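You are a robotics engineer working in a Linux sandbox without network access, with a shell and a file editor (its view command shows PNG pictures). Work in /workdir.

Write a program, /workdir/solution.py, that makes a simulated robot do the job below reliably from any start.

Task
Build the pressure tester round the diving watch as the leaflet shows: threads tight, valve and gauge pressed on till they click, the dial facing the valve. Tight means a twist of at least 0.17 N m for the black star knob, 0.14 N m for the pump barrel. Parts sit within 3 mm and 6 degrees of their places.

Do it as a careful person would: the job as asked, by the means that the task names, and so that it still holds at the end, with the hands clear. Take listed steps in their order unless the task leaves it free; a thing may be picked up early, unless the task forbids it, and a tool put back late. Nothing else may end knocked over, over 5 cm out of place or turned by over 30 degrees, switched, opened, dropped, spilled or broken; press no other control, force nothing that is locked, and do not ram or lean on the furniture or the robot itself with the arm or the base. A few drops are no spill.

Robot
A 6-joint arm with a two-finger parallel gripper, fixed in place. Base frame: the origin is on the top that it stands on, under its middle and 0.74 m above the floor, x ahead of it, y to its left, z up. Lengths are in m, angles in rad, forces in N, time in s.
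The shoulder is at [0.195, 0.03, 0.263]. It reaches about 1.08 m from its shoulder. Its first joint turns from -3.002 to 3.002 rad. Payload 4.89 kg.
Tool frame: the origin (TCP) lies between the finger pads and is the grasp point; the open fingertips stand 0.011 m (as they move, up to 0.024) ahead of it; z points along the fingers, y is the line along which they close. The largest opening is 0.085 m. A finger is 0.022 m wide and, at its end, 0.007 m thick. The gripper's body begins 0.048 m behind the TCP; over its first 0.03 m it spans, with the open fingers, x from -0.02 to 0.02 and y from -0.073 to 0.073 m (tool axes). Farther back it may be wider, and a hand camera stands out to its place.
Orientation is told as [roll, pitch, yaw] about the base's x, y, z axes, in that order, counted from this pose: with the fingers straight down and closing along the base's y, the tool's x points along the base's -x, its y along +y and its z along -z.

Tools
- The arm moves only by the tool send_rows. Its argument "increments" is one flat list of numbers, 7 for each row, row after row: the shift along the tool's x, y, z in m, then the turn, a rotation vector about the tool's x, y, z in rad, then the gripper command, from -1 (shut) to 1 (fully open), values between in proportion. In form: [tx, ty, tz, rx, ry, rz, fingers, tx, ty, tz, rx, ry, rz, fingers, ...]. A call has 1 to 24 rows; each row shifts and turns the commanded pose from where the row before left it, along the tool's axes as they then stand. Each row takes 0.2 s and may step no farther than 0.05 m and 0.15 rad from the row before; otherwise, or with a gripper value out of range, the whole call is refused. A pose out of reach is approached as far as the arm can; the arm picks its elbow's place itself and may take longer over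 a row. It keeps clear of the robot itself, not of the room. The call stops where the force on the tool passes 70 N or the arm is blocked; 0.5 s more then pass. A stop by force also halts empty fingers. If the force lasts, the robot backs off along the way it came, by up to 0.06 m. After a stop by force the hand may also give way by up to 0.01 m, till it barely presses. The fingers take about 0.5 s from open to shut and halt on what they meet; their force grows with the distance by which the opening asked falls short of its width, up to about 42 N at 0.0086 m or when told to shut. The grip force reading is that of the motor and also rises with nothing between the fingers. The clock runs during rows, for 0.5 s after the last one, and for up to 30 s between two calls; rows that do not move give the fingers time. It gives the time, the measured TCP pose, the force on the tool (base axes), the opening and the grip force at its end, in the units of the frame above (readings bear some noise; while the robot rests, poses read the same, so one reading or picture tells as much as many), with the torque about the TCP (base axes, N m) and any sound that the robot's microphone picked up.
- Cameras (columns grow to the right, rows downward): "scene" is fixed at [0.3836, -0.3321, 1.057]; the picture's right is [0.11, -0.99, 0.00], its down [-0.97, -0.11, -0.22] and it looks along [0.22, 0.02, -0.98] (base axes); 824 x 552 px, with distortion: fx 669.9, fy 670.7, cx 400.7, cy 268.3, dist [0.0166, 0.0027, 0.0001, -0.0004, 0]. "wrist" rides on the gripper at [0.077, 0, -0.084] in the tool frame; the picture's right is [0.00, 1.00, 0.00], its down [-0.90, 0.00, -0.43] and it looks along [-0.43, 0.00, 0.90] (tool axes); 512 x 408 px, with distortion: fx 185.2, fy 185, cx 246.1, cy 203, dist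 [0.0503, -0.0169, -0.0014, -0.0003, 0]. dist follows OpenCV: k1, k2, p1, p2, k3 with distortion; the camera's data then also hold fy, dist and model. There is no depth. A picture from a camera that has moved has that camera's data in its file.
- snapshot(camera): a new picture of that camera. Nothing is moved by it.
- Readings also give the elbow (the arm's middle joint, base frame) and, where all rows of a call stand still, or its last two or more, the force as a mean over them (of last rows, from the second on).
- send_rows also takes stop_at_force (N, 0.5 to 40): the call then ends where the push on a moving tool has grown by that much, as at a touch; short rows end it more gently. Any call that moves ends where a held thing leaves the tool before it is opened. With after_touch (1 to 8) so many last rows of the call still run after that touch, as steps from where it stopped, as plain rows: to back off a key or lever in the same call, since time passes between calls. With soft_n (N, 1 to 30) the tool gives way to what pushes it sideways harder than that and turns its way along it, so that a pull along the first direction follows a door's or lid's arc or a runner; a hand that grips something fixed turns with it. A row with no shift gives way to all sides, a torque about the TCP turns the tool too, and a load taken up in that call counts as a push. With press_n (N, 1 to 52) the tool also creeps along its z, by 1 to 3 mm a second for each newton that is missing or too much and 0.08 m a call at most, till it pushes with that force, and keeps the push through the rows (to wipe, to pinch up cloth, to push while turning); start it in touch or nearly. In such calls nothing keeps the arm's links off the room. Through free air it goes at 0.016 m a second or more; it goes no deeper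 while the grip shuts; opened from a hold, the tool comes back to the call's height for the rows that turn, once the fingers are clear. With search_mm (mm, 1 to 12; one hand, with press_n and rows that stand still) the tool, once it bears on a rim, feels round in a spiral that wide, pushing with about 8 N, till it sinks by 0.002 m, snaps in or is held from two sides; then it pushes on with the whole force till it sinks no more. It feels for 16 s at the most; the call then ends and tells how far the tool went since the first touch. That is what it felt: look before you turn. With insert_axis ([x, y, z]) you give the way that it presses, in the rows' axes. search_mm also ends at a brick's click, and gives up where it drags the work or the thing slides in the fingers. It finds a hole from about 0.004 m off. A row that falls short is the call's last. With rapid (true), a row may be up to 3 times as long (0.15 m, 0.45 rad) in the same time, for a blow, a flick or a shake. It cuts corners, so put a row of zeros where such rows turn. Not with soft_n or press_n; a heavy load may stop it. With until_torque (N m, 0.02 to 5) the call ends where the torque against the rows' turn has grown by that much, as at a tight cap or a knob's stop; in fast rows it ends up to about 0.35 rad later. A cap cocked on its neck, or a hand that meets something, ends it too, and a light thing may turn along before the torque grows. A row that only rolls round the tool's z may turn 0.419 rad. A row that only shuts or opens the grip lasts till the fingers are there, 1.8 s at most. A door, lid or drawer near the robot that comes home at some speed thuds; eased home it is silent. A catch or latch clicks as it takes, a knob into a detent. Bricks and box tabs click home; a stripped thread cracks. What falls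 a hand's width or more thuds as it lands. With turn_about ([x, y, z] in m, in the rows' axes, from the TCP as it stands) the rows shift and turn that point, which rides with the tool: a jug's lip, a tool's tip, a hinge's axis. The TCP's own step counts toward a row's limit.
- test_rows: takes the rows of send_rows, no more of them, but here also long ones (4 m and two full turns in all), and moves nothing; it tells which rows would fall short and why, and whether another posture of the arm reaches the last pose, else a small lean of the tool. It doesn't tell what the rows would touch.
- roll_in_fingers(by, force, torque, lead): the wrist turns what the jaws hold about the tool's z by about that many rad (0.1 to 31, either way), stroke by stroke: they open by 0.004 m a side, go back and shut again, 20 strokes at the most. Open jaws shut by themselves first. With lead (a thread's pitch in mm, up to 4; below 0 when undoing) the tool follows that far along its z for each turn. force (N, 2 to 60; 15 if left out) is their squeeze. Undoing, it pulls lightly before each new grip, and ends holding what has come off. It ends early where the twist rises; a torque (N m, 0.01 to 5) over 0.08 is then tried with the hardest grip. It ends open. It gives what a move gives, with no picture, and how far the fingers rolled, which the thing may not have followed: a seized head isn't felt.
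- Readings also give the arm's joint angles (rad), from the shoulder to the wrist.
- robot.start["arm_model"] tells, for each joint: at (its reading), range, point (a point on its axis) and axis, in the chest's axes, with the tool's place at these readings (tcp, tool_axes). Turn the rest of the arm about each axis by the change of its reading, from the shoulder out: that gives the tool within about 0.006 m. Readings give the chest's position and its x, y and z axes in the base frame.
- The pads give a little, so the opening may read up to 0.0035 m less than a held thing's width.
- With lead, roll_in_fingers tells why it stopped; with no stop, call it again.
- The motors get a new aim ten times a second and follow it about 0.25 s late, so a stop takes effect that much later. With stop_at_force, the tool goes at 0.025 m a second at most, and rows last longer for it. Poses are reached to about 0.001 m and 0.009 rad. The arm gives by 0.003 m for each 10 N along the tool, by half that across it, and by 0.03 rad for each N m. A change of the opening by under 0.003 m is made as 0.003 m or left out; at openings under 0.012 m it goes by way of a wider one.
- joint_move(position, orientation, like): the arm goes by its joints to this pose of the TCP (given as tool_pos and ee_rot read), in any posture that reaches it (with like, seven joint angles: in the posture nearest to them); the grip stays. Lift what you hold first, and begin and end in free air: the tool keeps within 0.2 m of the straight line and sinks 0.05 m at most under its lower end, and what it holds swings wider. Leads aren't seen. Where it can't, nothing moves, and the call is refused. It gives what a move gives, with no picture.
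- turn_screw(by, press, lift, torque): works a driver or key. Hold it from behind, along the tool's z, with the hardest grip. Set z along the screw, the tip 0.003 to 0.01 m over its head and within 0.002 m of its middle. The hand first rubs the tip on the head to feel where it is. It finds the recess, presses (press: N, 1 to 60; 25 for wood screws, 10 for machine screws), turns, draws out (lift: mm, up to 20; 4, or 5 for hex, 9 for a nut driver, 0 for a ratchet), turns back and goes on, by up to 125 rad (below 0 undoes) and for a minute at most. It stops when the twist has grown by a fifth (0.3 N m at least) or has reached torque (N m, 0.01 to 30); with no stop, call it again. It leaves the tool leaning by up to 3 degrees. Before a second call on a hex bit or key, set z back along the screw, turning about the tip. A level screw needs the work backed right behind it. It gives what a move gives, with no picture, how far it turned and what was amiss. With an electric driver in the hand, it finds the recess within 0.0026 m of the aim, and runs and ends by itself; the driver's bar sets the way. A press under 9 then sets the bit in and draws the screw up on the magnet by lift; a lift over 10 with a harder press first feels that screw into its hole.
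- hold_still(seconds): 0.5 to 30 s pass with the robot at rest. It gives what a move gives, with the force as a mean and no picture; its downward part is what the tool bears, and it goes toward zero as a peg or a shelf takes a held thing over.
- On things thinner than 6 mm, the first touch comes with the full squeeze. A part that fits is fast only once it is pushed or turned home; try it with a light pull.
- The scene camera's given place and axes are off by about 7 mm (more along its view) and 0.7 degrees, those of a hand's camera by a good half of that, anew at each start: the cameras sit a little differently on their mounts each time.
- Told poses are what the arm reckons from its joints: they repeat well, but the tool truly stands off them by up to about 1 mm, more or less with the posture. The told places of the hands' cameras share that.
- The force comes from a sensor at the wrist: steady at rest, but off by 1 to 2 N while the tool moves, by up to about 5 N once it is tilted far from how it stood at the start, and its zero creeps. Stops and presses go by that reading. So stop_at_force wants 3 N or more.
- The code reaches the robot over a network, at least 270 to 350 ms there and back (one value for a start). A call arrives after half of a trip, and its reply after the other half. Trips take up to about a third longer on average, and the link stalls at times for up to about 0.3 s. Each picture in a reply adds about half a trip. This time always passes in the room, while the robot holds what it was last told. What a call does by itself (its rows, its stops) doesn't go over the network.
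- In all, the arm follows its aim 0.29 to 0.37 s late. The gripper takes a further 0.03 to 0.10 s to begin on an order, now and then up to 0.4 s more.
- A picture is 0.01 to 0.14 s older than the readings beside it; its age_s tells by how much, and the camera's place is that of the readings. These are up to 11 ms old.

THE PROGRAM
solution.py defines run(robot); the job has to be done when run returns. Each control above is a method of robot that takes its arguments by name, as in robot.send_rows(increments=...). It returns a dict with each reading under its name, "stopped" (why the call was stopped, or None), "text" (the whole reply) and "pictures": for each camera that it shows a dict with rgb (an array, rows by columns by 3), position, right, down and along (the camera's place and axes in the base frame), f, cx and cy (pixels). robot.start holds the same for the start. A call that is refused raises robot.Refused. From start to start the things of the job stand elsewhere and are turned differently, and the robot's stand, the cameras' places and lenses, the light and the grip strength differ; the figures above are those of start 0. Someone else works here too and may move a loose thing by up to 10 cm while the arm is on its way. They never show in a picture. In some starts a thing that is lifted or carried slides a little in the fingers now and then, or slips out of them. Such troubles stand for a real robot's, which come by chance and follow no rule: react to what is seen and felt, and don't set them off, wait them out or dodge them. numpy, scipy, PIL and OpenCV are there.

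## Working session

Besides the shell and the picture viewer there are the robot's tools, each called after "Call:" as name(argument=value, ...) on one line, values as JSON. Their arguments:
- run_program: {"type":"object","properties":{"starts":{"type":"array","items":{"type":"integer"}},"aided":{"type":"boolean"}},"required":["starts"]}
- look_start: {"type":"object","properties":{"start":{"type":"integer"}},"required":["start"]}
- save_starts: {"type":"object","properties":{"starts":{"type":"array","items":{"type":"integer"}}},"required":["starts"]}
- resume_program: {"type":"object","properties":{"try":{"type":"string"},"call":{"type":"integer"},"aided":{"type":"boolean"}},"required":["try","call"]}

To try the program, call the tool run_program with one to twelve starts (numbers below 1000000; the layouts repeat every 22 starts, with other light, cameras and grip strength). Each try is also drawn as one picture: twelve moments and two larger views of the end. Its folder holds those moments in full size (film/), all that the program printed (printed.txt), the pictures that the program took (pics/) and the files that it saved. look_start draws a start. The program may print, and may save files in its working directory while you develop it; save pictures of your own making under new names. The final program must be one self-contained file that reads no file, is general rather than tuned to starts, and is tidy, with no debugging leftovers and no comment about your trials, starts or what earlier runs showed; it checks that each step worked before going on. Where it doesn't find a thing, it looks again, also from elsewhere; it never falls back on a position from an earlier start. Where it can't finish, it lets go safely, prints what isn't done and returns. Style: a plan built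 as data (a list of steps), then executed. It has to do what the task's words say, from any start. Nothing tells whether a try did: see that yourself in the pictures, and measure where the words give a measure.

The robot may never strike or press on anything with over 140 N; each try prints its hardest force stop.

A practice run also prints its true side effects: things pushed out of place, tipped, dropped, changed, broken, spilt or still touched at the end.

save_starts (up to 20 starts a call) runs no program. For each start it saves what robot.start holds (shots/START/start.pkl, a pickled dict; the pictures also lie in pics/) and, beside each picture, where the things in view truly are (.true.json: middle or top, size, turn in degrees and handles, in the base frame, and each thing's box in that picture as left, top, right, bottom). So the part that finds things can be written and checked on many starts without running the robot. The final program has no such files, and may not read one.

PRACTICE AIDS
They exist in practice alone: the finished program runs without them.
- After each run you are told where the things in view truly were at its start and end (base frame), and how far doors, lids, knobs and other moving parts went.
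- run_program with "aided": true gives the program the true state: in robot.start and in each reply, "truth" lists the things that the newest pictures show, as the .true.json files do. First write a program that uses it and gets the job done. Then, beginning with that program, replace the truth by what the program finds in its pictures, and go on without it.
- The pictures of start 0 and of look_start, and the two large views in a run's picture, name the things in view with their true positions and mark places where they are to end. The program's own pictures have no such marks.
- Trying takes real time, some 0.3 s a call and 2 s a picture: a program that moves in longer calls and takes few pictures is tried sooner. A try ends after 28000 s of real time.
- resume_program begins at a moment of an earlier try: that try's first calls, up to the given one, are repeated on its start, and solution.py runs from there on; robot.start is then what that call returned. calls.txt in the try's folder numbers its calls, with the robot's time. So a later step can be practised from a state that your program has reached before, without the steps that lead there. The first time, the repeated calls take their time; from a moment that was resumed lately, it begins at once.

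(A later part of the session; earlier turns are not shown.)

```bash
cd /workdir && cat src/25_arm.py src/30_parts.py
```

```text
# ---------------------------------------------------------------- moving the arm

GIVE = np.array([0.00015, 0.00015, 0.0003])
FAST, CARRY, SLOW = 0.045, 0.03, 0.008
NEUTRAL_JOINTS = np.array([[pan, lift, bend, lift + bend, np.pi / 2, 0] for pan in np.arange(-1.7, 1.7, 0.45)
                           for lift, bend in ((0.15, 1.7), (0.45, 1.35))])


class Lost(Trouble):
    """The held part has left the fingers."""


class Arm:
    """Sends motions and keeps the latest readings."""

    def __init__(self, robot):
        self.robot = robot
        self.asked = WIDEST
        self.rest_force = np.zeros(3)
        self.offset = np.zeros(3)
        self.note(robot.start)

    def note(self, reply):
        self.reply = reply
        self.pose = frame(Rotation.from_euler("xyz", reply["ee_rot"]).as_matrix(), reply["tool_pos"] + self.offset) @ DOWN
        self.joints = np.delete(reply["joint angles"], 2)
        self.opening = reply["opening"]
        self.grip_force = reply["gripper_force"]
        self.force = np.array(reply.get("mean force", reply["wrist_force"]))
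        self.twist = -self.pose[:3, 2] @ reply["torque"]
        return reply

    def agree_with(self, tool):
        """Draws the readings toward the tool's place as the hand's camera tells it."""
        change = 0.3 * np.clip(tool[:3, 3] - self.pose[:3, 3], -MM, MM)
        self.offset, self.pose = self.offset + change, shift(change) @ self.pose

    @property
    def load(self):
        """The force on the tool, less what it read when last in free air."""
        return self.force - self.rest_force

    @property
    def aim(self):
        """The commanded pose, which lies beyond the measured one by what the arm gives under load."""
        if norm(self.load) < 3:
            return self.pose
        return self.pose @ shift(-GIVE * (self.pose[:3, :3].T @ self.load))

    def tare(self):
        self.rest_force = self.force

    def rows(self, steps):
        fingers = np.full((len(steps), 1), np.clip(2 * self.asked / WIDEST - 1, -1, 1))
        return np.hstack([steps, fingers]).ravel().tolist()

    def send(self, steps, **options):
        """Runs rows, and says whether a force or twist stopped them."""
        for first in range(0, len(steps), 24):
            reply = self.note(self.robot.send_rows(increments=self.rows(steps[first:first + 24]), **options))
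            if reply["stopped"] and "left the tool" in reply["stopped"]:
                raise Lost("the part slipped out of the fingers")
            if reply["stopped"]:
                return True
            if any(key.startswith("out of reach") for key in reply):
                raise Trouble("a pose was out of reach")
        return False

    def wait(self, rows=1, **options):
        return self.send(np.zeros((rows, 6)), **options)

    def grip(self, opening):
        self.asked = float(np.clip(opening, 0, WIDEST))
        self.wait()

    def open_wide(self, world):
        """Opens the fingers fully, first rising as far as that needs."""
        if self.asked < WIDEST:
            poses = shift(np.outer((0, 0.02, 0.04, 0.07, 0.1, 0.14), Z)) @ self.pose
            self.line(poses[np.argmax(room_for(hand_points(WIDEST), poses, world, 0.015))], CARRY)
            self.grip(WIDEST)

    def steps_to(self, goal, pace):
        start = self.aim
        size = max(norm(goal[:3, 3] - start[:3, 3]) / pace, norm(to_step(inverse(start) @ goal)[3:]) / min(0.14, 8 * pace))
        poses = along(start, goal, int(size) + 2)
        return to_step(inverse(poses[:-1]) @ poses[1:])

    def line(self, goal, pace=SLOW, **options):
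        return self.send(self.steps_to(goal, pace), **options)

    def settle(self, goal, within=0.25 * MM):
        """Takes out what is left between the measured pose and the goal."""
        for _ in range(3):
            error = to_step(inverse(self.pose) @ goal)
            if norm(error[:3]) < within and norm(error[3:]) < 12 * within:
                return
            self.send(np.vstack([self.steps_to(goal, SLOW), np.zeros(6)]))

    def accepts(self, poses):
        """Whether the robot itself finds this way within reach."""
        poses = np.concatenate([self.pose[None], poses])
        poses = poses[np.unique(np.linspace(0, len(poses) - 1, 25).round().astype(int))]
        try:
            reply = self.robot.test_rows(increments=self.rows(to_step(inverse(poses[:-1]) @ poses[1:])))
        except self.robot.Refused:
            return False
        return "would fall short" not in reply

    def follow(self, poses, pace):
        """Runs through closely spaced poses, easing in and out."""
        poses = np.concatenate([self.aim[None], poses])
        steps = to_step(inverse(poses[:-1]) @ poses[1:])
        length = np.concatenate([[0], np.cumsum(np.maximum(norm(steps[:, :3]) / pace, norm(steps[:, 3:]) / (3 * pace)) + 1e-6)])
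        strides = np.ones(int(length[-1]) + 3)
        strides[[0, -2, -1]] = 0.5, 0.6, 0.2
        marks = np.interp(np.cumsum(strides) / strides.sum() * length[-1], length, np.arange(len(poses)))
        index = np.minimum(marks.astype(int), len(steps) - 1)
        stops = np.concatenate([poses[:1], poses[index] @ from_step(steps[index] * (marks - index)[:, None])])
        if self.send(to_step(inverse(stops[:-1]) @ stops[1:])):
            raise Trouble("the arm met something on its way")


def joint_way(start, end):
    return np.linspace(start, end, int(np.abs((end - start) * (1.6, 1.6, 1.2, 0.8, 0.8, 0.35)).max() / 0.04) + 2)


def find_way(start, goal, points, world, barred=()):
    """Joint angles along a clear way for the arm and for points that ride on the tool, or None."""
    ends = np.stack([start, goal])
    poses = links(ends)[0]
    lifts = [shift(Z * height) @ poses for height in (0.04, 0.09, 0.15, 0.22)]
    backs = [poses @ shift(-Z * depth) for depth in (0.05, 0.12)]
    neutral = np.concatenate([NEUTRAL_JOINTS + np.eye(6)[5] * roll for roll in ends[:, 5]])
    nodes = np.concatenate([joints_for(np.concatenate(lifts + backs)), neutral])
    nodes = np.concatenate([ends, nodes[arm_room(nodes, world) > 0.008]])
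    wanted, spare = 0.025, 0.008
    end_room, end_arm_room = room_for(points, poses, world, wanted), arm_room(ends, world, spare)

    def is_clear(a, b):
        way = joint_way(nodes[a], nodes[b])
        tool = links(way)[0]
        off_end = norm(tool[:, None, :3, 3] - poses[:, :3, 3])
        if np.any(arm_room(way, world) < np.minimum(spare, (end_arm_room - 0.004 + 0.05 * off_end).min(1))):
            return False
        need = np.minimum(wanted, (end_room - 0.002 + 0.1 * off_end).min(1))
        return np.all(room_for(points, tool, world, 2 * wanted) >= need)

    cost = norm((nodes[:, None] - nodes) * (1.5, 1.5, 1, 0.5, 0.5, 0.3)) + 0.15
    queue, done = [(0, 0, (0,))], set()
    while queue:
        _, spent, route = heapq.heappop(queue)
        node = route[-1]
        if node in done or route[-2:] in barred or (len(route) > 1 and not is_clear(*route[-2:])):
            continue
        if node == 1:
            return route, np.concatenate([joint_way(nodes[a], nodes[b])[1:] for a, b in zip(route, route[1:])])
        done.add(node)
        for other in set(range(len(nodes))) - done:
            total = spent + cost[node, other]
            heapq.heappush(queue, (total + (other != 1) * cost[other, 1], total, route + (other,)))
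    return None


def travel(arm, goal, world, carried=np.zeros((0, 3))):
    """Takes the tool through free air to a pose."""
    points = np.concatenate([hand_points(arm.opening), carried])
    target, barred = joints_for(goal)[0], set()
    for _ in range(4):
        way = None if np.isnan(target).any() else find_way(joints_for(arm.pose)[0], target, points, world, barred)
        if way is None:
            break
        route, joints = way
        poses = links(joints)[0]
        if arm_room(joints, Solid()).min() > 0.02 or arm.accepts(poses):
            arm.follow(poses, CARRY if len(carried) else FAST)
            arm.tare()
            return
        barred.add(route[-2:] if len(barred) % 2 == 0 else route[:2])
    raise Trouble("no clear way for the arm")
# ---------------------------------------------------------------- the things' shapes
# A part's z is the axis along which it goes on, and its origin is the middle of its lower end.

ROD_CIRCLE, ROD_ANGLES = 46, np.array([90, 210, 330]) * DEG
STUD_X, VALVE_Y = 98.1, -25.7

BASE = union([block(BLUE, (-64, 124.5), (-61.3, 56.5), (1, 22)),
              tube(METAL, 25.1, 22, 31, bore=4.2), tube(BLACK, 4.2, 22, 22.5),
              tube(METAL, 11.8, 22, 25.4, x=STUD_X), tube(METAL, 5, 25.4, 33.4, x=STUD_X),
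              copies(tube(STEEL, 2.7, 22, 133, x=ROD_CIRCLE) + tube(METAL, 4.8, 22, 25.6, x=ROD_CIRCLE), ROD_ANGLES)])
RING = tube(BLACK, 30, 1.5, 3.5, bore=25.2)
STAND = union([tube(BLACK, 4, 0, 9), tube(BLACK, 8.6, 9, 12), tube(BLACK, 6, 12, 33), tube(BLACK, 18, 33, 38.3)])
WATCH = union([tube(METAL, 14.2, 0, 3.5), tube(METAL, 16.7, 3.5, 10), tube(BLACK, 16.7, 10, 12.8, bore=13.9),
               tube(DIAL, 13.9, 10, 12.5), block(METAL, (-1.8, 1.8), (-20, -16.5), (4.7, 8.3)),
               copies(union([block(METAL, (13, 20), (8.5, 10.7), (3.5, 8)), block(METAL, (13, 20), (-10.7, -8.5), (3.5, 8)),
                             block(METAL, (18.3, 19.7), (-8.5, 8.5), (4, 5.4))]), (0, np.pi))])
CYLINDER = tube(GLASS, 29.5, 0, 80, bore=26.5)
LIP_SEAL = tube(ORANGE, 24.3, 0, 5.8, bore=19.9) + tube(ORANGE, 29.9, 5.8, 12, bore=19.9)
LID = union([tube(METAL, 34, 0, 9), tube(METAL, 11.9, 9, 25), tube(BRASS, 3.5, 25, 34),
             tube(BRASS, 5.4, 9, 12, y=VALVE_Y), tube(BRASS, 2.9, 12, 19.5, y=VALVE_Y),
             copies(block(METAL, (28, ROD_CIRCLE - 3), (-10.1, 10.1), (0, 9))
                    + tube(METAL, 10.1, 0, 9, bore=2.9, x=ROD_CIRCLE), ROD_ANGLES)])
KNOB = union([tube(BRASS, 7, 0, 5, bore=2.8), tube(BLACK, 10.9, 5, 15.4, bore=2.7),
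              copies(tube(BLACK, 4.5, 5, 15.4, x=7.9), round_about(6))])
VALVE = tube(BRASS, 5.8, 0, 14) + tube(RED, 6.8, 14, 24.6)
GAUGE = tube(BRASS, 7.8, 0, 21, bore=4.5) + union([tube(BLACK, 24.8, -9, 7.5), tube(METAL, 24.8, 7.5, 9.5, bore=22),
                                                   tube(WHITE, 22, 7.5, 9)]).at(shift(43.9 * MM * Z) @ turn(X, np.pi / 2))
BARREL = union([tube(BRASS, 11.7, 0, 13, bore=5), tube(BRASS, 10.9, 13, 77.7, bore=8.5), tube(BRASS, 12.7, 77.7, 92, bore=8.5)])
PLUNGER = union([tube(WHITE, 7.6, 0, 12.5), tube(WHITE, 5.5, 12.5, 17), tube(STEEL, 3, 17, 60.5), tube(BLACK, 7.8, 60.5, 68),
                 tube(BLACK, 10, 68, 72.5), tube(RED, 13.8, 72.5, 89.3)])

SEAL_BOARD = union([block(WOOD, (-96, 96), (-139.7, 139.7), (0, 8)), tube(WOOD, 18, 8, 15, bore=15, x=-53.5, y=-5.5),
                    tube(WOOD, 8.2, 8, 19, bore=4.5, x=41.5, y=-11.3)]
                   + [block(WOOD, (-96, -18), (y - 3, y + 3), (8, 16)) for y in (-82.8, -107)])
PUMP_BOARD = union([block(WOOD, (-96, 96), (-139.7, 139.7), (0, 8)), tube(WOOD, 17, 8, 17.5, x=-12.2, y=-80),
                    tube(WOOD, 11, 8, 44, bore=8.5, x=46.5, y=96.5)]
                   + [tube(WOOD, 3.2, 8, 17, x=x, y=y) for x, y in ((-55, 25), (-55.5, 103), (58, 10))])
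KNOB_BOARD = block(WOOD, (-90, 90), (-29.7, 29.7), (0, 8))
GEAR_BOARD = block(WOOD, (-88, 88), (-139, 139), (0, 8))
GEARS = union([block(BRASS, (18, 84), (-130, 130), (8, 62))]
              + [tube(BRASS, radius, 8, 45, x=-47, y=y) + tube(BRASS, 8, 45, 62, x=-47, y=y)
                 for y, radius in ((-98, 32), (-18, 23), (48, 18), (102, 17))])
LEAFLET = block(WHITE, (-211, 211), (0, 303), (-4, 0)).at(turn(X, 60 * DEG))
LEAFLET_FOOT = (block(WHITE, (-210, 210), (3, 96), (-1, 0)) + block(BLUE, (67, 174), (14, 82), (0, 0.4))).at(turn(X, 60 * DEG))


def tilts(direction, *degrees):
    """A direction, and others all round it at the given angles."""
    rings = [turn(Z, round_about(int(round(np.sin(angle * DEG) * 24)))) @ turn(Y, angle * DEG) for angle in degrees]
    return np.concatenate([swing(Z, direction) @ ring for ring in [np.eye(4)[None]] + rings])[:, :3, 2]


ANY_WAY_UP = turn(Y, np.arange(0, 181, 15) * DEG)[:, :3, 2]
UPRIGHT = Z[None]


@dataclass(eq=False)
class Kind:
    """A sort of thing: its shape, which of its directions may point up, and the heights on which it may rest."""
    name: str
    solid: Solid
    ups: np.ndarray
    folds: int = 0
    floors: tuple = (0, 8)
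    turns: int = 24
    grain: float = 4 * MM


base = Kind("tester base", BASE, UPRIGHT, 1, (0,), 48, 8 * MM)
leaflet = Kind("leaflet", LEAFLET_FOOT, UPRIGHT, 1, (0,), 90, 12 * MM)
seal_board = Kind("seal board", SEAL_BOARD, UPRIGHT, 1, (0,), 72, 8 * MM)
pump_board = Kind("pump board", PUMP_BOARD, UPRIGHT, 1, (0,), 72, 8 * MM)
knob_board = Kind("knob board", KNOB_BOARD, UPRIGHT, 1, (0,), 72, 8 * MM)
gear_board = Kind("gear board", GEAR_BOARD, UPRIGHT, 1, (0,), 72, 8 * MM)
ring = Kind("black seal ring", RING, ANY_WAY_UP[:3], floors=(0, 8, 16, 24))
stand = Kind("watch stand", STAND, ANY_WAY_UP)
watch = Kind("diving watch", WATCH, np.vstack([tilts(Z, 16, 32), tilts(-Z, 20)]), 1)
cylinder = Kind("clear cylinder", CYLINDER, ANY_WAY_UP[[0, 1, 5, 6]])
lip_seal = Kind("orange lip seal", LIP_SEAL, ANY_WAY_UP[[0, 1, 2, 10, 11, 12]])
lid = Kind("chamber lid", LID, tilts(Z, 14), 1, turns=36)
knob = Kind("black star knob", KNOB, ANY_WAY_UP, 6)
valve = Kind("red bleed valve", VALVE, ANY_WAY_UP)
gauge = Kind("pressure gauge", GAUGE, np.vstack([tilts(Y, 16), tilts(-Y, 16), tilts(Z, 16), [X, -X]]), 1)
barrel = Kind("pump barrel", BARREL, ANY_WAY_UP[[0, 5, 6, 7, 12]], turns=36)
plunger = Kind("pump plunger", PLUNGER, ANY_WAY_UP[[0, 5, 6, 7, 12]], turns=36)
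```

```bash
cd /workdir && cat src/40_view.py src/45_search.py
```

```text
# ---------------------------------------------------------------- pictures

# Shades of each colour: log(red / green), log(blue / green) and log brightness, then the spread of each.
SHADES = [(MAT, -.14, -.18, .1, .02, .02, .25), (MAT, -.13, -.19, -.4, .03, .03, .3),
          (WOOD, .17, -.27, .1, .025, .035, .25), (WOOD, .2, -.32, -.5, .04, .06, .35),
          (NOTHING, -.06, -.21, 0, .035, .02, .3), (NOTHING, .02, -.235, 0, .035, .022, .3), (NOTHING, .09, -.255, 0, .035, .025, .3),
          (BLUE, -.19, .23, -.15, .06, .05, .25), (BLUE, -.16, .13, -.7, .06, .07, .3), (BLUE, -.1, .13, .15, .04, .04, .15),
          (BLACK, .02, -.01, -.95, .045, .05, .3), (BLACK, .02, 0, -.45, .03, .035, .2),
          (BLACK, .09, -.12, -.65, .04, .05, .2), (BLACK, -.05, -.08, -.65, .035, .04, .2),
          (METAL, .01, 0, .25, .03, .035, .3), (METAL, .02, -.03, -.3, .06, .06, .3),
          (BRASS, .22, -.64, -.25, .08, .08, .35), (BRASS, .1, -.45, .2, .05, .11, .25), (BRASS, .03, -.15, .5, .03, .1, .1),
          (RED, .85, -.1, -.45, .14, .07, .35), (RED, .55, -.12, -.3, .15, .06, .4),
          (ORANGE, .61, -.38, -.2, .05, .04, .25), (ORANGE, .6, -.37, -.9, .08, .07, .3),
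          (GLASS, -.19, -.13, -.1, .025, .025, .2), (GLASS, -.1, -.125, -.1, .035, .028, .2),
          (GLASS, -.02, -.145, -.1, .035, .028, .2), (GLASS, .06, -.18, -.1, .035, .025, .2),
          (DIAL, -.13, .15, -.5, .07, .07, .35), (DIAL, -.03, .04, .1, .04, .04, .35),
          (STEEL, -.03, -.02, -.2, .12, .14, .35),
          (WHITE, .03, -.04, .4, .03, .04, .25), (WHITE, .04, -.08, -.05, .05, .05, .25)]
SHADE_LOW, SHADE_STEP, SHADE_COUNT = np.array([-.6, -1.1, -2]), np.array([.02, .02, .1]), (90, 90, 28)
MAT_COLOUR = np.array([0.85, 1, 0.81])
WHITE_LEVEL = 25000


@lru_cache(None)
def likeness_table():
    """For every shade, how well it fits each colour: from -1 to 1, stored as 0 to 200."""
    axes = [low + step * (np.arange(count) + 0.5) for low, step, count in zip(SHADE_LOW, SHADE_STEP, SHADE_COUNT)]
    density, count = np.zeros((13,) + SHADE_COUNT, np.float32), np.zeros(13)
    for colour, *numbers in SHADES:
        bells = [np.exp(-0.5 * ((axis - mean) / width) ** 2) / width for axis, mean, width in zip(axes, numbers, numbers[3:])]
        density[colour] += np.einsum("i,j,k->ijk", *bells)
        count[colour] += 1
    density = density.reshape(13, -1).T / count
    share = np.where(np.isin(np.arange(13), (MAT, WOOD, 12)), 0.12, 0.03)
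    odds = np.log((density[:, :12] + 1) / (density @ share + 1.5)[:, None])
    return np.round(np.clip(odds, -2, 2) * 50 + 100).astype(np.uint8)


def shade_index(samples):
    logs = np.log(samples.astype(np.float32) / WHITE_LEVEL + 0.15)
    shades = (logs[..., 0] - logs[..., 1], logs[..., 2] - logs[..., 1], logs.mean(-1))
    return np.ravel_multi_index([((s - low) / step).astype(int) for s, low, step in zip(shades, SHADE_LOW, SHADE_STEP)],
                                SHADE_COUNT, mode="clip")


def likeness(samples, colours):
    return likeness_table()[shade_index(samples), colours] / 100 - 1


class Camera:
    """What is learnt about a camera on the way: how it truly sits on its mount, and how it shows the mat."""

    def __init__(self):
        self.error = np.eye(4)
        self.mat = np.array([140.0, 165, 135])


class View:
    """A picture, freed of distortion and colour cast, and the pose from which it was taken."""

    def __init__(self, picture, camera, tool=None, opening=WIDEST, held=Solid()):
        self.camera, self.tool, self.opening, self.held = camera, tool, opening, held
        self.focal, self.middle = picture["f"], np.array([picture["cx"], picture["cy"]])
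        lens = np.array([[self.focal, 0, self.middle[0]], [0, picture["fy"], self.middle[1]], [0, 0, 1]])
        ideal = np.array([[self.focal, 0, self.middle[0]], [0, self.focal, self.middle[1]], [0, 0, 1]])
        self.size = picture["rgb"].shape[1::-1]
        maps = cv2.initUndistortRectifyMap(lens, np.array(picture["dist"], float), None, ideal, self.size, cv2.CV_32FC1)
        self.filled = ((maps[0] > 1) & (maps[0] < self.size[0] - 2) & (maps[1] > 1) & (maps[1] < self.size[1] - 2))[::2, ::2]
        image = cv2.GaussianBlur(picture["rgb"].astype(np.float32), (0, 0), 0.6)
        some = image[::3, ::3].reshape(-1, 3)
        green = some[(some[:, 1] > 1.07 * some[:, [0, 2]].max(1)) & (some[:, 1] > 90)]
        if len(green) > 0.03 * len(some):
            camera.mat = np.median(green, 0)
        image = cv2.remap(image, *maps, cv2.INTER_CUBIC) * (WHITE_LEVEL * MAT_COLOUR / camera.mat)
        self.image = np.clip(image, 0, 65535).astype(np.uint16)
        axes = np.stack([picture["right"], picture["down"], picture["along"]], 1)
        self.told = frame(Rotation.from_matrix(axes).as_matrix(), picture["position"])
        self.depths = {}

    @property
    def pose(self):
        return self.told @ self.camera.error

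    @property
    def eye(self):
        return self.pose[:3, 3]

    def project(self, points):
        """The pixels and depths of points."""
        local = (points - self.eye) @ self.pose[:3, :3]
        return self.focal * local[..., :2] / np.maximum(local[..., 2:], 1e-3) + self.middle, local[..., 2]

    def rays(self, pixels):
        flat = (pixels - self.middle) / self.focal
        return np.concatenate([flat, np.ones_like(flat[..., :1])], -1) @ self.pose[:3, :3].T

    def grid(self):
        """Every second pixel."""
        return np.stack(np.meshgrid(*map(np.arange, self.filled.shape[::-1])), -1) * 2 + 0.5

    def free_depths(self):
        """How far the camera sees, at the grid's pixels, before the robot or what it holds gets in the way."""
        key = (self.held, tuple(np.round(self.camera.error[:3, 3] / MM)))
        if key not in self.depths:
            robot = ROBOT_PLATE if self.tool is None else ROBOT_PLATE + (gripper(self.opening) + self.held).at(self.tool)
            depths = np.where(self.filled, np.minimum(robot.cast(self.eye, self.rays(self.grid()))[0], 9), 0)
            self.depths = {key: ndimage.minimum_filter(depths, 3, mode="constant")}
        return self.depths[key]

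    def free_depth(self, pixels):
        index = np.clip(pixels // 2, 0, np.array(self.filled.shape[::-1]) - 1).astype(int)
        return self.free_depths()[index[..., 1], index[..., 0]]

    def sees(self, points):
        pixels, depth = self.project(points)
        return (depth > 0.02) & (depth < self.free_depth(pixels))

    def sample(self, pixels):
        return cv2.remap(self.image, pixels.astype(np.float32), None, cv2.INTER_LINEAR).astype(np.float32)


# ---------------------------------------------------------------- fitting shapes to pictures

@dataclass
class Match:
    """How the edges of a shape lie against those in a picture."""
    points: np.ndarray
    pieces: np.ndarray
    slopes: np.ndarray
    offsets: np.ndarray
    weights: np.ndarray
    clear: np.ndarray


def match_edges(view, solid, pose, reach, others=Solid()):
    """Looks for the solid's edges in the picture, up to reach pixels from where they are expected."""
    eye = spot(inverse(pose), view.eye)
    points, ways, pieces = solid.outline(eye, solid.spacing)
    seen = view.sees(apply(pose, points))
    points, ways, pieces = points[seen], ways[seen], pieces[seen]
    around = others.between(view.eye, pose[:3, 3], solid.extent).at(inverse(pose))
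    scene = solid + around[around.colours != GLASS]
    seen = scene[scene.colours != GLASS].cast(eye, points - eye)[0] > 1 - 0.8 * MM / norm(points - eye)
    points, ways, pieces = points[seen], ways[seen], pieces[seen]
    if not len(points):
        return None
    to_camera = inverse(view.pose) @ pose
    local, ways = apply(to_camera, points), ways @ to_camera[:3, :3].T
    flat = local[:, :2] / local[:, 2:]
    ahead = ways[:, :2] - flat * ways[:, 2:]
    across = unit(ahead)[:, ::-1] * (1, -1)
    slopes = np.hstack([across, -(across * flat).sum(1, keepdims=True)]) * view.focal / local[:, 2:]
    steps = np.arange(-2 * reach - 3, 2 * reach + 4) / 2
    pixels = (view.focal * flat + view.middle)[:, None] + steps[:, None] * across[:, None]
    profile = sum(view.sample(pixels + side * unit(ahead)[:, None]) for side in (-1, 0, 1)) / 3

    change = (profile[:, 2:] - profile[:, :-2]) / WHITE_LEVEL
    grey = change.mean(-1, keepdims=True)
    contrast = norm(grey + (change - grey) * np.where(solid.colours[pieces] == GLASS, 4, 2)[:, None, None])
    before, here, after = contrast[:, 1:-3], contrast[:, 2:-2], contrast[:, 3:-1]

    beside = view.rays(pixels[:, 2 * reach + 3 + np.array([-2, 2])]) @ pose[:3, :3]
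    first, second = solid.colour_of(solid.cast(eye, beside)[1]).T
    agreement = 1
    for own, other, side in ((first, second, profile[:, :-6]), (second, first, profile[:, 6:])):
        fits = np.where((own == NOTHING)[:, None], 0.4 - 0.6 * likeness(side, other[:, None]), likeness(side, own[:, None]))
        agreement = agreement * np.clip(0.65 + 0.55 * fits, 0.15, 1)

    strength = np.where((here > before) & (here >= after), here ** 2 / (here ** 2 + 0.06 ** 2), 0) * agreement
    steps = steps[3:-3]
    best = np.arange(len(points)), (strength * here ** 0.3 * np.exp(-0.7 * (steps / reach) ** 2)).argmax(1)
    offsets = steps[best[1]] + 0.25 * (after - before)[best] / np.maximum((2 * here - before - after)[best], 1e-6)
    clear = np.minimum(norm(ahead) * 1.5, 1) * np.where(first == second, 0.25, 1)
    return Match(points, pieces, slopes, np.where(strength[best] > 0, offsets, 0), strength[best] * clear, clear)


def spread_of(shift_mm, turn_deg):
    """The information matrix for a pose that is known to so much along and about its axes."""
    return np.diag(np.concatenate([np.broadcast_to(shift_mm, 3) * MM, np.broadcast_to(turn_deg, 3) * DEG]) ** -2.0)


LOOSE = spread_of(5, 8)
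MOUNT = spread_of(4, 0.5)


def fit(views, solid, pose, reaches=(5, 4, 3, 2, 2), known=LOOSE, others=Solid(), camera=None):
    """The pose at which the solid's edges fit the pictures best. A camera's mount is corrected with it."""
    prior = pose
    for reach in reaches:
        rows, offsets, weights = [np.zeros((0, 12))], [np.zeros(0)], [np.zeros(0)]
        for view in views:
            match = match_edges(view, solid, pose, reach, others)
            if match:
                to_camera = inverse(view.pose) @ pose
                own = match.slopes @ to_camera[:3, :3]
                mount = -np.hstack([match.slopes, np.cross(apply(to_camera, match.points), match.slopes)])
                rows.append(np.hstack([own, np.cross(match.points, own), mount * (view.camera is camera)]))
                offsets.append(match.offsets)
                weights.append(match.weights)
        rows, offsets, weights = np.concatenate(rows), np.concatenate(offsets), np.concatenate(weights)
        held = block_diag(known, MOUNT)
        pull = -held @ np.concatenate([to_step(inverse(prior) @ pose), to_step(camera.error if camera else np.eye(4))])
        step = np.zeros(12)
        for width in np.array([1.5, 0.9, 0.6, 0.45]) * reach:
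            trust = weights / (1 + ((offsets - rows @ step) / width) ** 2) ** 2
            step = np.linalg.solve((rows.T * trust) @ rows + held, rows.T @ (trust * offsets) + pull)
        pose = pose @ from_step(step[:6])
        if camera:
            camera.error = camera.error @ from_step(step[6:])
    return pose


def edge_score(views, solid, pose, others=Solid()):
    """The share of the solid's edges that the pictures show where they should be."""
    matches = [match for match in (match_edges(view, solid, pose, 2, others) for view in views) if match]
    found = sum((match.weights * np.exp(-match.offsets ** 2)).sum() for match in matches)
    return found / (sum(match.clear.sum() for match in matches) + 5)


def colour_score(views, solid, pose, others=Solid()):
    """How well the pictures show the solid's colours inside its outline, and others just outside: -1 to 1."""
    placed, inside, outside = solid.at(pose), [], []
    for view in views:
        pixels = view.project(apply(pose, solid.edges(solid.spacing)[0]))[0]
        low, high = np.maximum(pixels.min(0) - 5, 0), np.minimum(pixels.max(0) + 5, view.size)
        if np.any(high - low < 8):
            continue
        stride = max(1, np.sqrt(np.prod(high - low)) / 45)
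        grid = np.stack(np.meshgrid(*[np.arange(a, b, stride) for a, b in zip(low, high)]), -1)
        rays = view.rays(grid)
        depth, piece = placed.cast(view.eye, rays)
        if np.all(piece == NOTHING):
            continue
        gap, nearest = ndimage.distance_transform_edt(piece == NOTHING, return_indices=True)
        around = others.between(view.eye, pose[:3, 3], solid.extent)
        cover = np.minimum(around[around.colours != GLASS].cast(view.eye, rays)[0], view.free_depth(grid))
        seen = depth[tuple(nearest)] < cover + 2 * MM
        fits = likeness(view.sample(grid), solid.colours[piece[tuple(nearest)]])
        inside.extend(fits[seen & (gap == 0)])
        outside.extend(-fits[seen & (gap * stride > 1.5) & (gap <= max(1.5, 4 / stride))])
    return 0.65 * np.sum(inside) / (len(inside) + 20) + 0.35 * np.sum(outside) / (len(outside) + 20)


def score(views, solid, pose, others=Solid()):
    return (edge_score(views, solid, pose, others) + colour_score(views, solid, pose, others)) / 2
# ---------------------------------------------------------------- searching the pictures

class Volume:
    """A block of space in which each cell knows how well the pictures show it in each colour."""

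    def __init__(self, views, origin, low, high, grain, masked=Solid()):
        self.views, self.grain = views, grain
        self.corner = origin @ shift(low)
        self.shape = tuple(np.ceil((np.array(high) - low) / grain).astype(int)[::-1] + 1)
        self.shades = [shade_index(view.image) for view in views]
        self.planes = [self.warps(view, masked) for view in views]
        self.known = {}

    def warps(self, view, masked):
        """For each level of cells: the map from cells to pixels, and how well the camera sees each cell."""
        to_camera = (inverse(view.pose) @ self.corner)[:3] * ([self.grain] * 3 + [1])
        to_pixels = np.array([[view.focal, 0, view.middle[0]], [0, view.focal, view.middle[1]], [0, 0, 1]]) @ to_camera
        depth = to_camera[2, 0] * np.arange(self.shape[2]) + to_camera[2, 1] * np.arange(self.shape[1])[:, None]
        hidden = masked.cast(view.eye, view.rays(view.grid()))[1] != NOTHING
        depths, planes = np.where(ndimage.binary_dilation(hidden), 0, view.free_depths()), []
        for level in range(self.shape[0]):
            warp = np.stack([to_pixels[:, 0], to_pixels[:, 1], to_pixels[:, 2] * level + to_pixels[:, 3]], 1)
            free = self.warped(depths, np.diag([0.5, 0.5, 1]) @ warp)
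            away = depth + warp[2, 2]
            planes.append((warp, np.where((away > 0.02) & (away < free), np.minimum(view.focal / away, 1500) ** 2 / 1e4, 0).astype(np.uint8)))
        return planes

    def warped(self, image, warp):
        return cv2.warpPerspective(image, warp, self.shape[:0:-1], flags=cv2.INTER_LINEAR | cv2.WARP_INVERSE_MAP)

    def places(self, colour):
        """The middles of the lowest level's cells that have a colour."""
        return apply(self.corner, np.argwhere(self.cells(colour)[:1] > 30)[:, ::-1] * self.grain)

    def cells(self, colour):
        if colour not in self.known:
            total, count = np.zeros((2,) + self.shape, np.float32)
            for shades, planes in zip(self.shades, self.planes):
                image = np.take(likeness_table()[:, colour], shades) / np.float32(100) - 1
                for level, (warp, seen) in enumerate(planes):
                    total[level] += self.warped(image, warp) * seen
                    count[level] += seen
            self.known[colour] = np.round(100 * total / (count + 5)).astype(np.int8)
        return self.known[colour]


@lru_cache(None)
def patterns(kind):
    """For each way that a kind of thing may lie: its pose, and points on it and round it with colours and weights."""
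    found, random = [], np.random.default_rng(0)
    for up in kind.ups:
        pose = swing(up, Z) @ shift(-kind.solid.middle)
        pose = shift(-Z * kind.solid.at(pose).bounds()[0][:, 2].min()) @ pose
        solid = kind.solid.at(pose)
        reach = np.abs(solid.bounds())[..., :2].max() + 2.5 * kind.grain
        grid = np.stack(np.meshgrid(*[np.linspace(-reach, reach, 48)] * 2, solid.middle[2:]), -1)[:, :, 0]
        points, colours = [], []
        for way in -tilts(Z, 25)[::-2]:
            depth, piece = solid.cast(grid - way, np.broadcast_to(way, grid.shape))
            hit = piece != NOTHING
            points.extend(grid[hit] + (depth[hit, None] - 1) * way)
            colours.extend(solid.colours[piece[hit]])
        gap, nearest = ndimage.distance_transform_edt(~hit, return_indices=True)
        rim = np.abs(gap * 2 * reach / 47 - 1.6 * kind.grain) < 0.6 * kind.grain
        points, colours = np.array(points)[np.not_equal(colours, STEEL)], np.array(colours)[np.not_equal(colours, STEEL)]
        on, off = random.permutation(len(points))[:90], random.permutation(rim.sum())[:45]
        anchor = np.argmax([np.sum(colours[norm(points - point) < 1.5 * kind.grain] == colour) * np.mean(colours == colour)
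                            for point, colour in zip(points[on], colours[on])])
        on[[0, anchor]] = on[[anchor, 0]]
        halo = (grid + Z * (1 - depth[tuple(nearest)])[..., None])[rim][off]
        weights = np.bincount(colours[on])[colours[on]] ** -0.35
        found.append((pose, np.vstack([points[on], halo]), np.append(colours[on], solid.colours[piece[tuple(nearest)]][rim][off]),
                      np.append(0.65 * weights / weights.sum(), np.full(len(off), -0.35 / len(off)))))
    return found


def guesses(volume, kind, count, allowed=None):
    """Rough poses of a kind of thing in a volume, the likeliest first."""
    found, shape = [], np.array(volume.shape[::-1])
    for (pose, points, colours, weights), floor in itertools.product(patterns(kind), kind.floors):
        angles = round_about(1 if kind.folds != 1 and abs(pose[2, 2]) > 0.99 else kind.turns)
        pose, points = shift(Z * floor * MM) @ pose, points + Z * (floor * MM - volume.corner[2, 3])
        offsets = np.round(apply(turn(Z, angles), points) / volume.grain).astype(int)
        offsets[..., 2] = np.clip(offsets[..., 2], 0, shape[2] - 1)
        anchors = np.argwhere(volume.cells(colours[0])[offsets[0, 0, 2]] > 0)[:, ::-1]
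        turned = np.repeat(np.arange(len(angles)), len(anchors))
        places = (anchors - offsets[:, :1, :2]).reshape(-1, 2)
        total = np.zeros(len(places))
        for number, (colour, weight) in enumerate(zip(colours, weights)):
            x, y = np.clip(places + offsets[turned, number, :2], 0, shape[:2] - 1).T
            total += volume.cells(colour)[offsets[0, number, 2], y, x] * (weight / 100)
            if number in (5, 15, 40):
                keep = total > (-0.25 if number < 40 else 0) * weights[:number + 1].sum()
                places, turned, total = places[keep], turned[keep], total[keep]
        table = volume.corner @ shift(-Z * volume.corner[2, 3])
        poses = table @ shift(np.pad(places * volume.grain, ((0, 0), (0, 1)))[total > 0]) @ turn(Z, angles)[turned[total > 0]] @ pose
        found.append((total[total > 0], poses))
    totals, poses = (np.concatenate(column) for column in zip(*found))
    if allowed is not None:
        totals = totals * allowed(poses)
    best = []
    while len(best) < count and len(totals) and totals.max() > 0:
        best.append((totals.max(), poses[totals.argmax()]))
        keep = ~alike(kind, poses, best[-1][1])
        totals, poses = totals[keep], poses[keep]
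    return best


def centre(kind, poses):
    return spot(poses, kind.solid.middle)


def alike(kind, poses, pose, angle=35 * DEG):
    """Whether poses are much the same as a pose."""
    near = norm(centre(kind, poses) - centre(kind, pose)) < 8 * kind.solid.spacing
    near &= poses[..., :3, 2] @ pose[:3, 2] > np.cos(angle)
    return near & (poses[..., :3, 0] @ pose[:3, 0] > np.cos(angle)) if kind.folds == 1 else near


def best_views(views, point, count, radius=0.02):
    """The views that show the space round a point largest."""
    probes = point + radius * np.vstack([np.zeros(3), X, -X, Y, -Y])
    merit = [view.sees(probes).mean() ** 2 * view.focal / norm(point - view.eye) for view in views]
    return [views[i] for i in np.argsort(merit)[::-1][:count] if merit[i] > 0]


def refine(views, kind, pose, others=Solid(), reaches=(5, 3, 2, 2)):
    """A rough pose made exact, with its score."""
    known = spread_of((15, 15, 0.5), (0.1, 0.1, 8)) if kind.ups is UPRIGHT else LOOSE
    centred = kind.solid.centred
    results = []
    for angle in (0, np.pi / kind.folds) if kind.folds > 1 else (0,):
        start = pose @ turn(Z, angle) @ shift(kind.solid.middle)
        fitted = fit(views, centred, start, reaches, known, others)
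        results.append((score(views, centred, fitted, others), fitted @ shift(-kind.solid.middle)))
    return max(results, key=lambda result: result[0])
```

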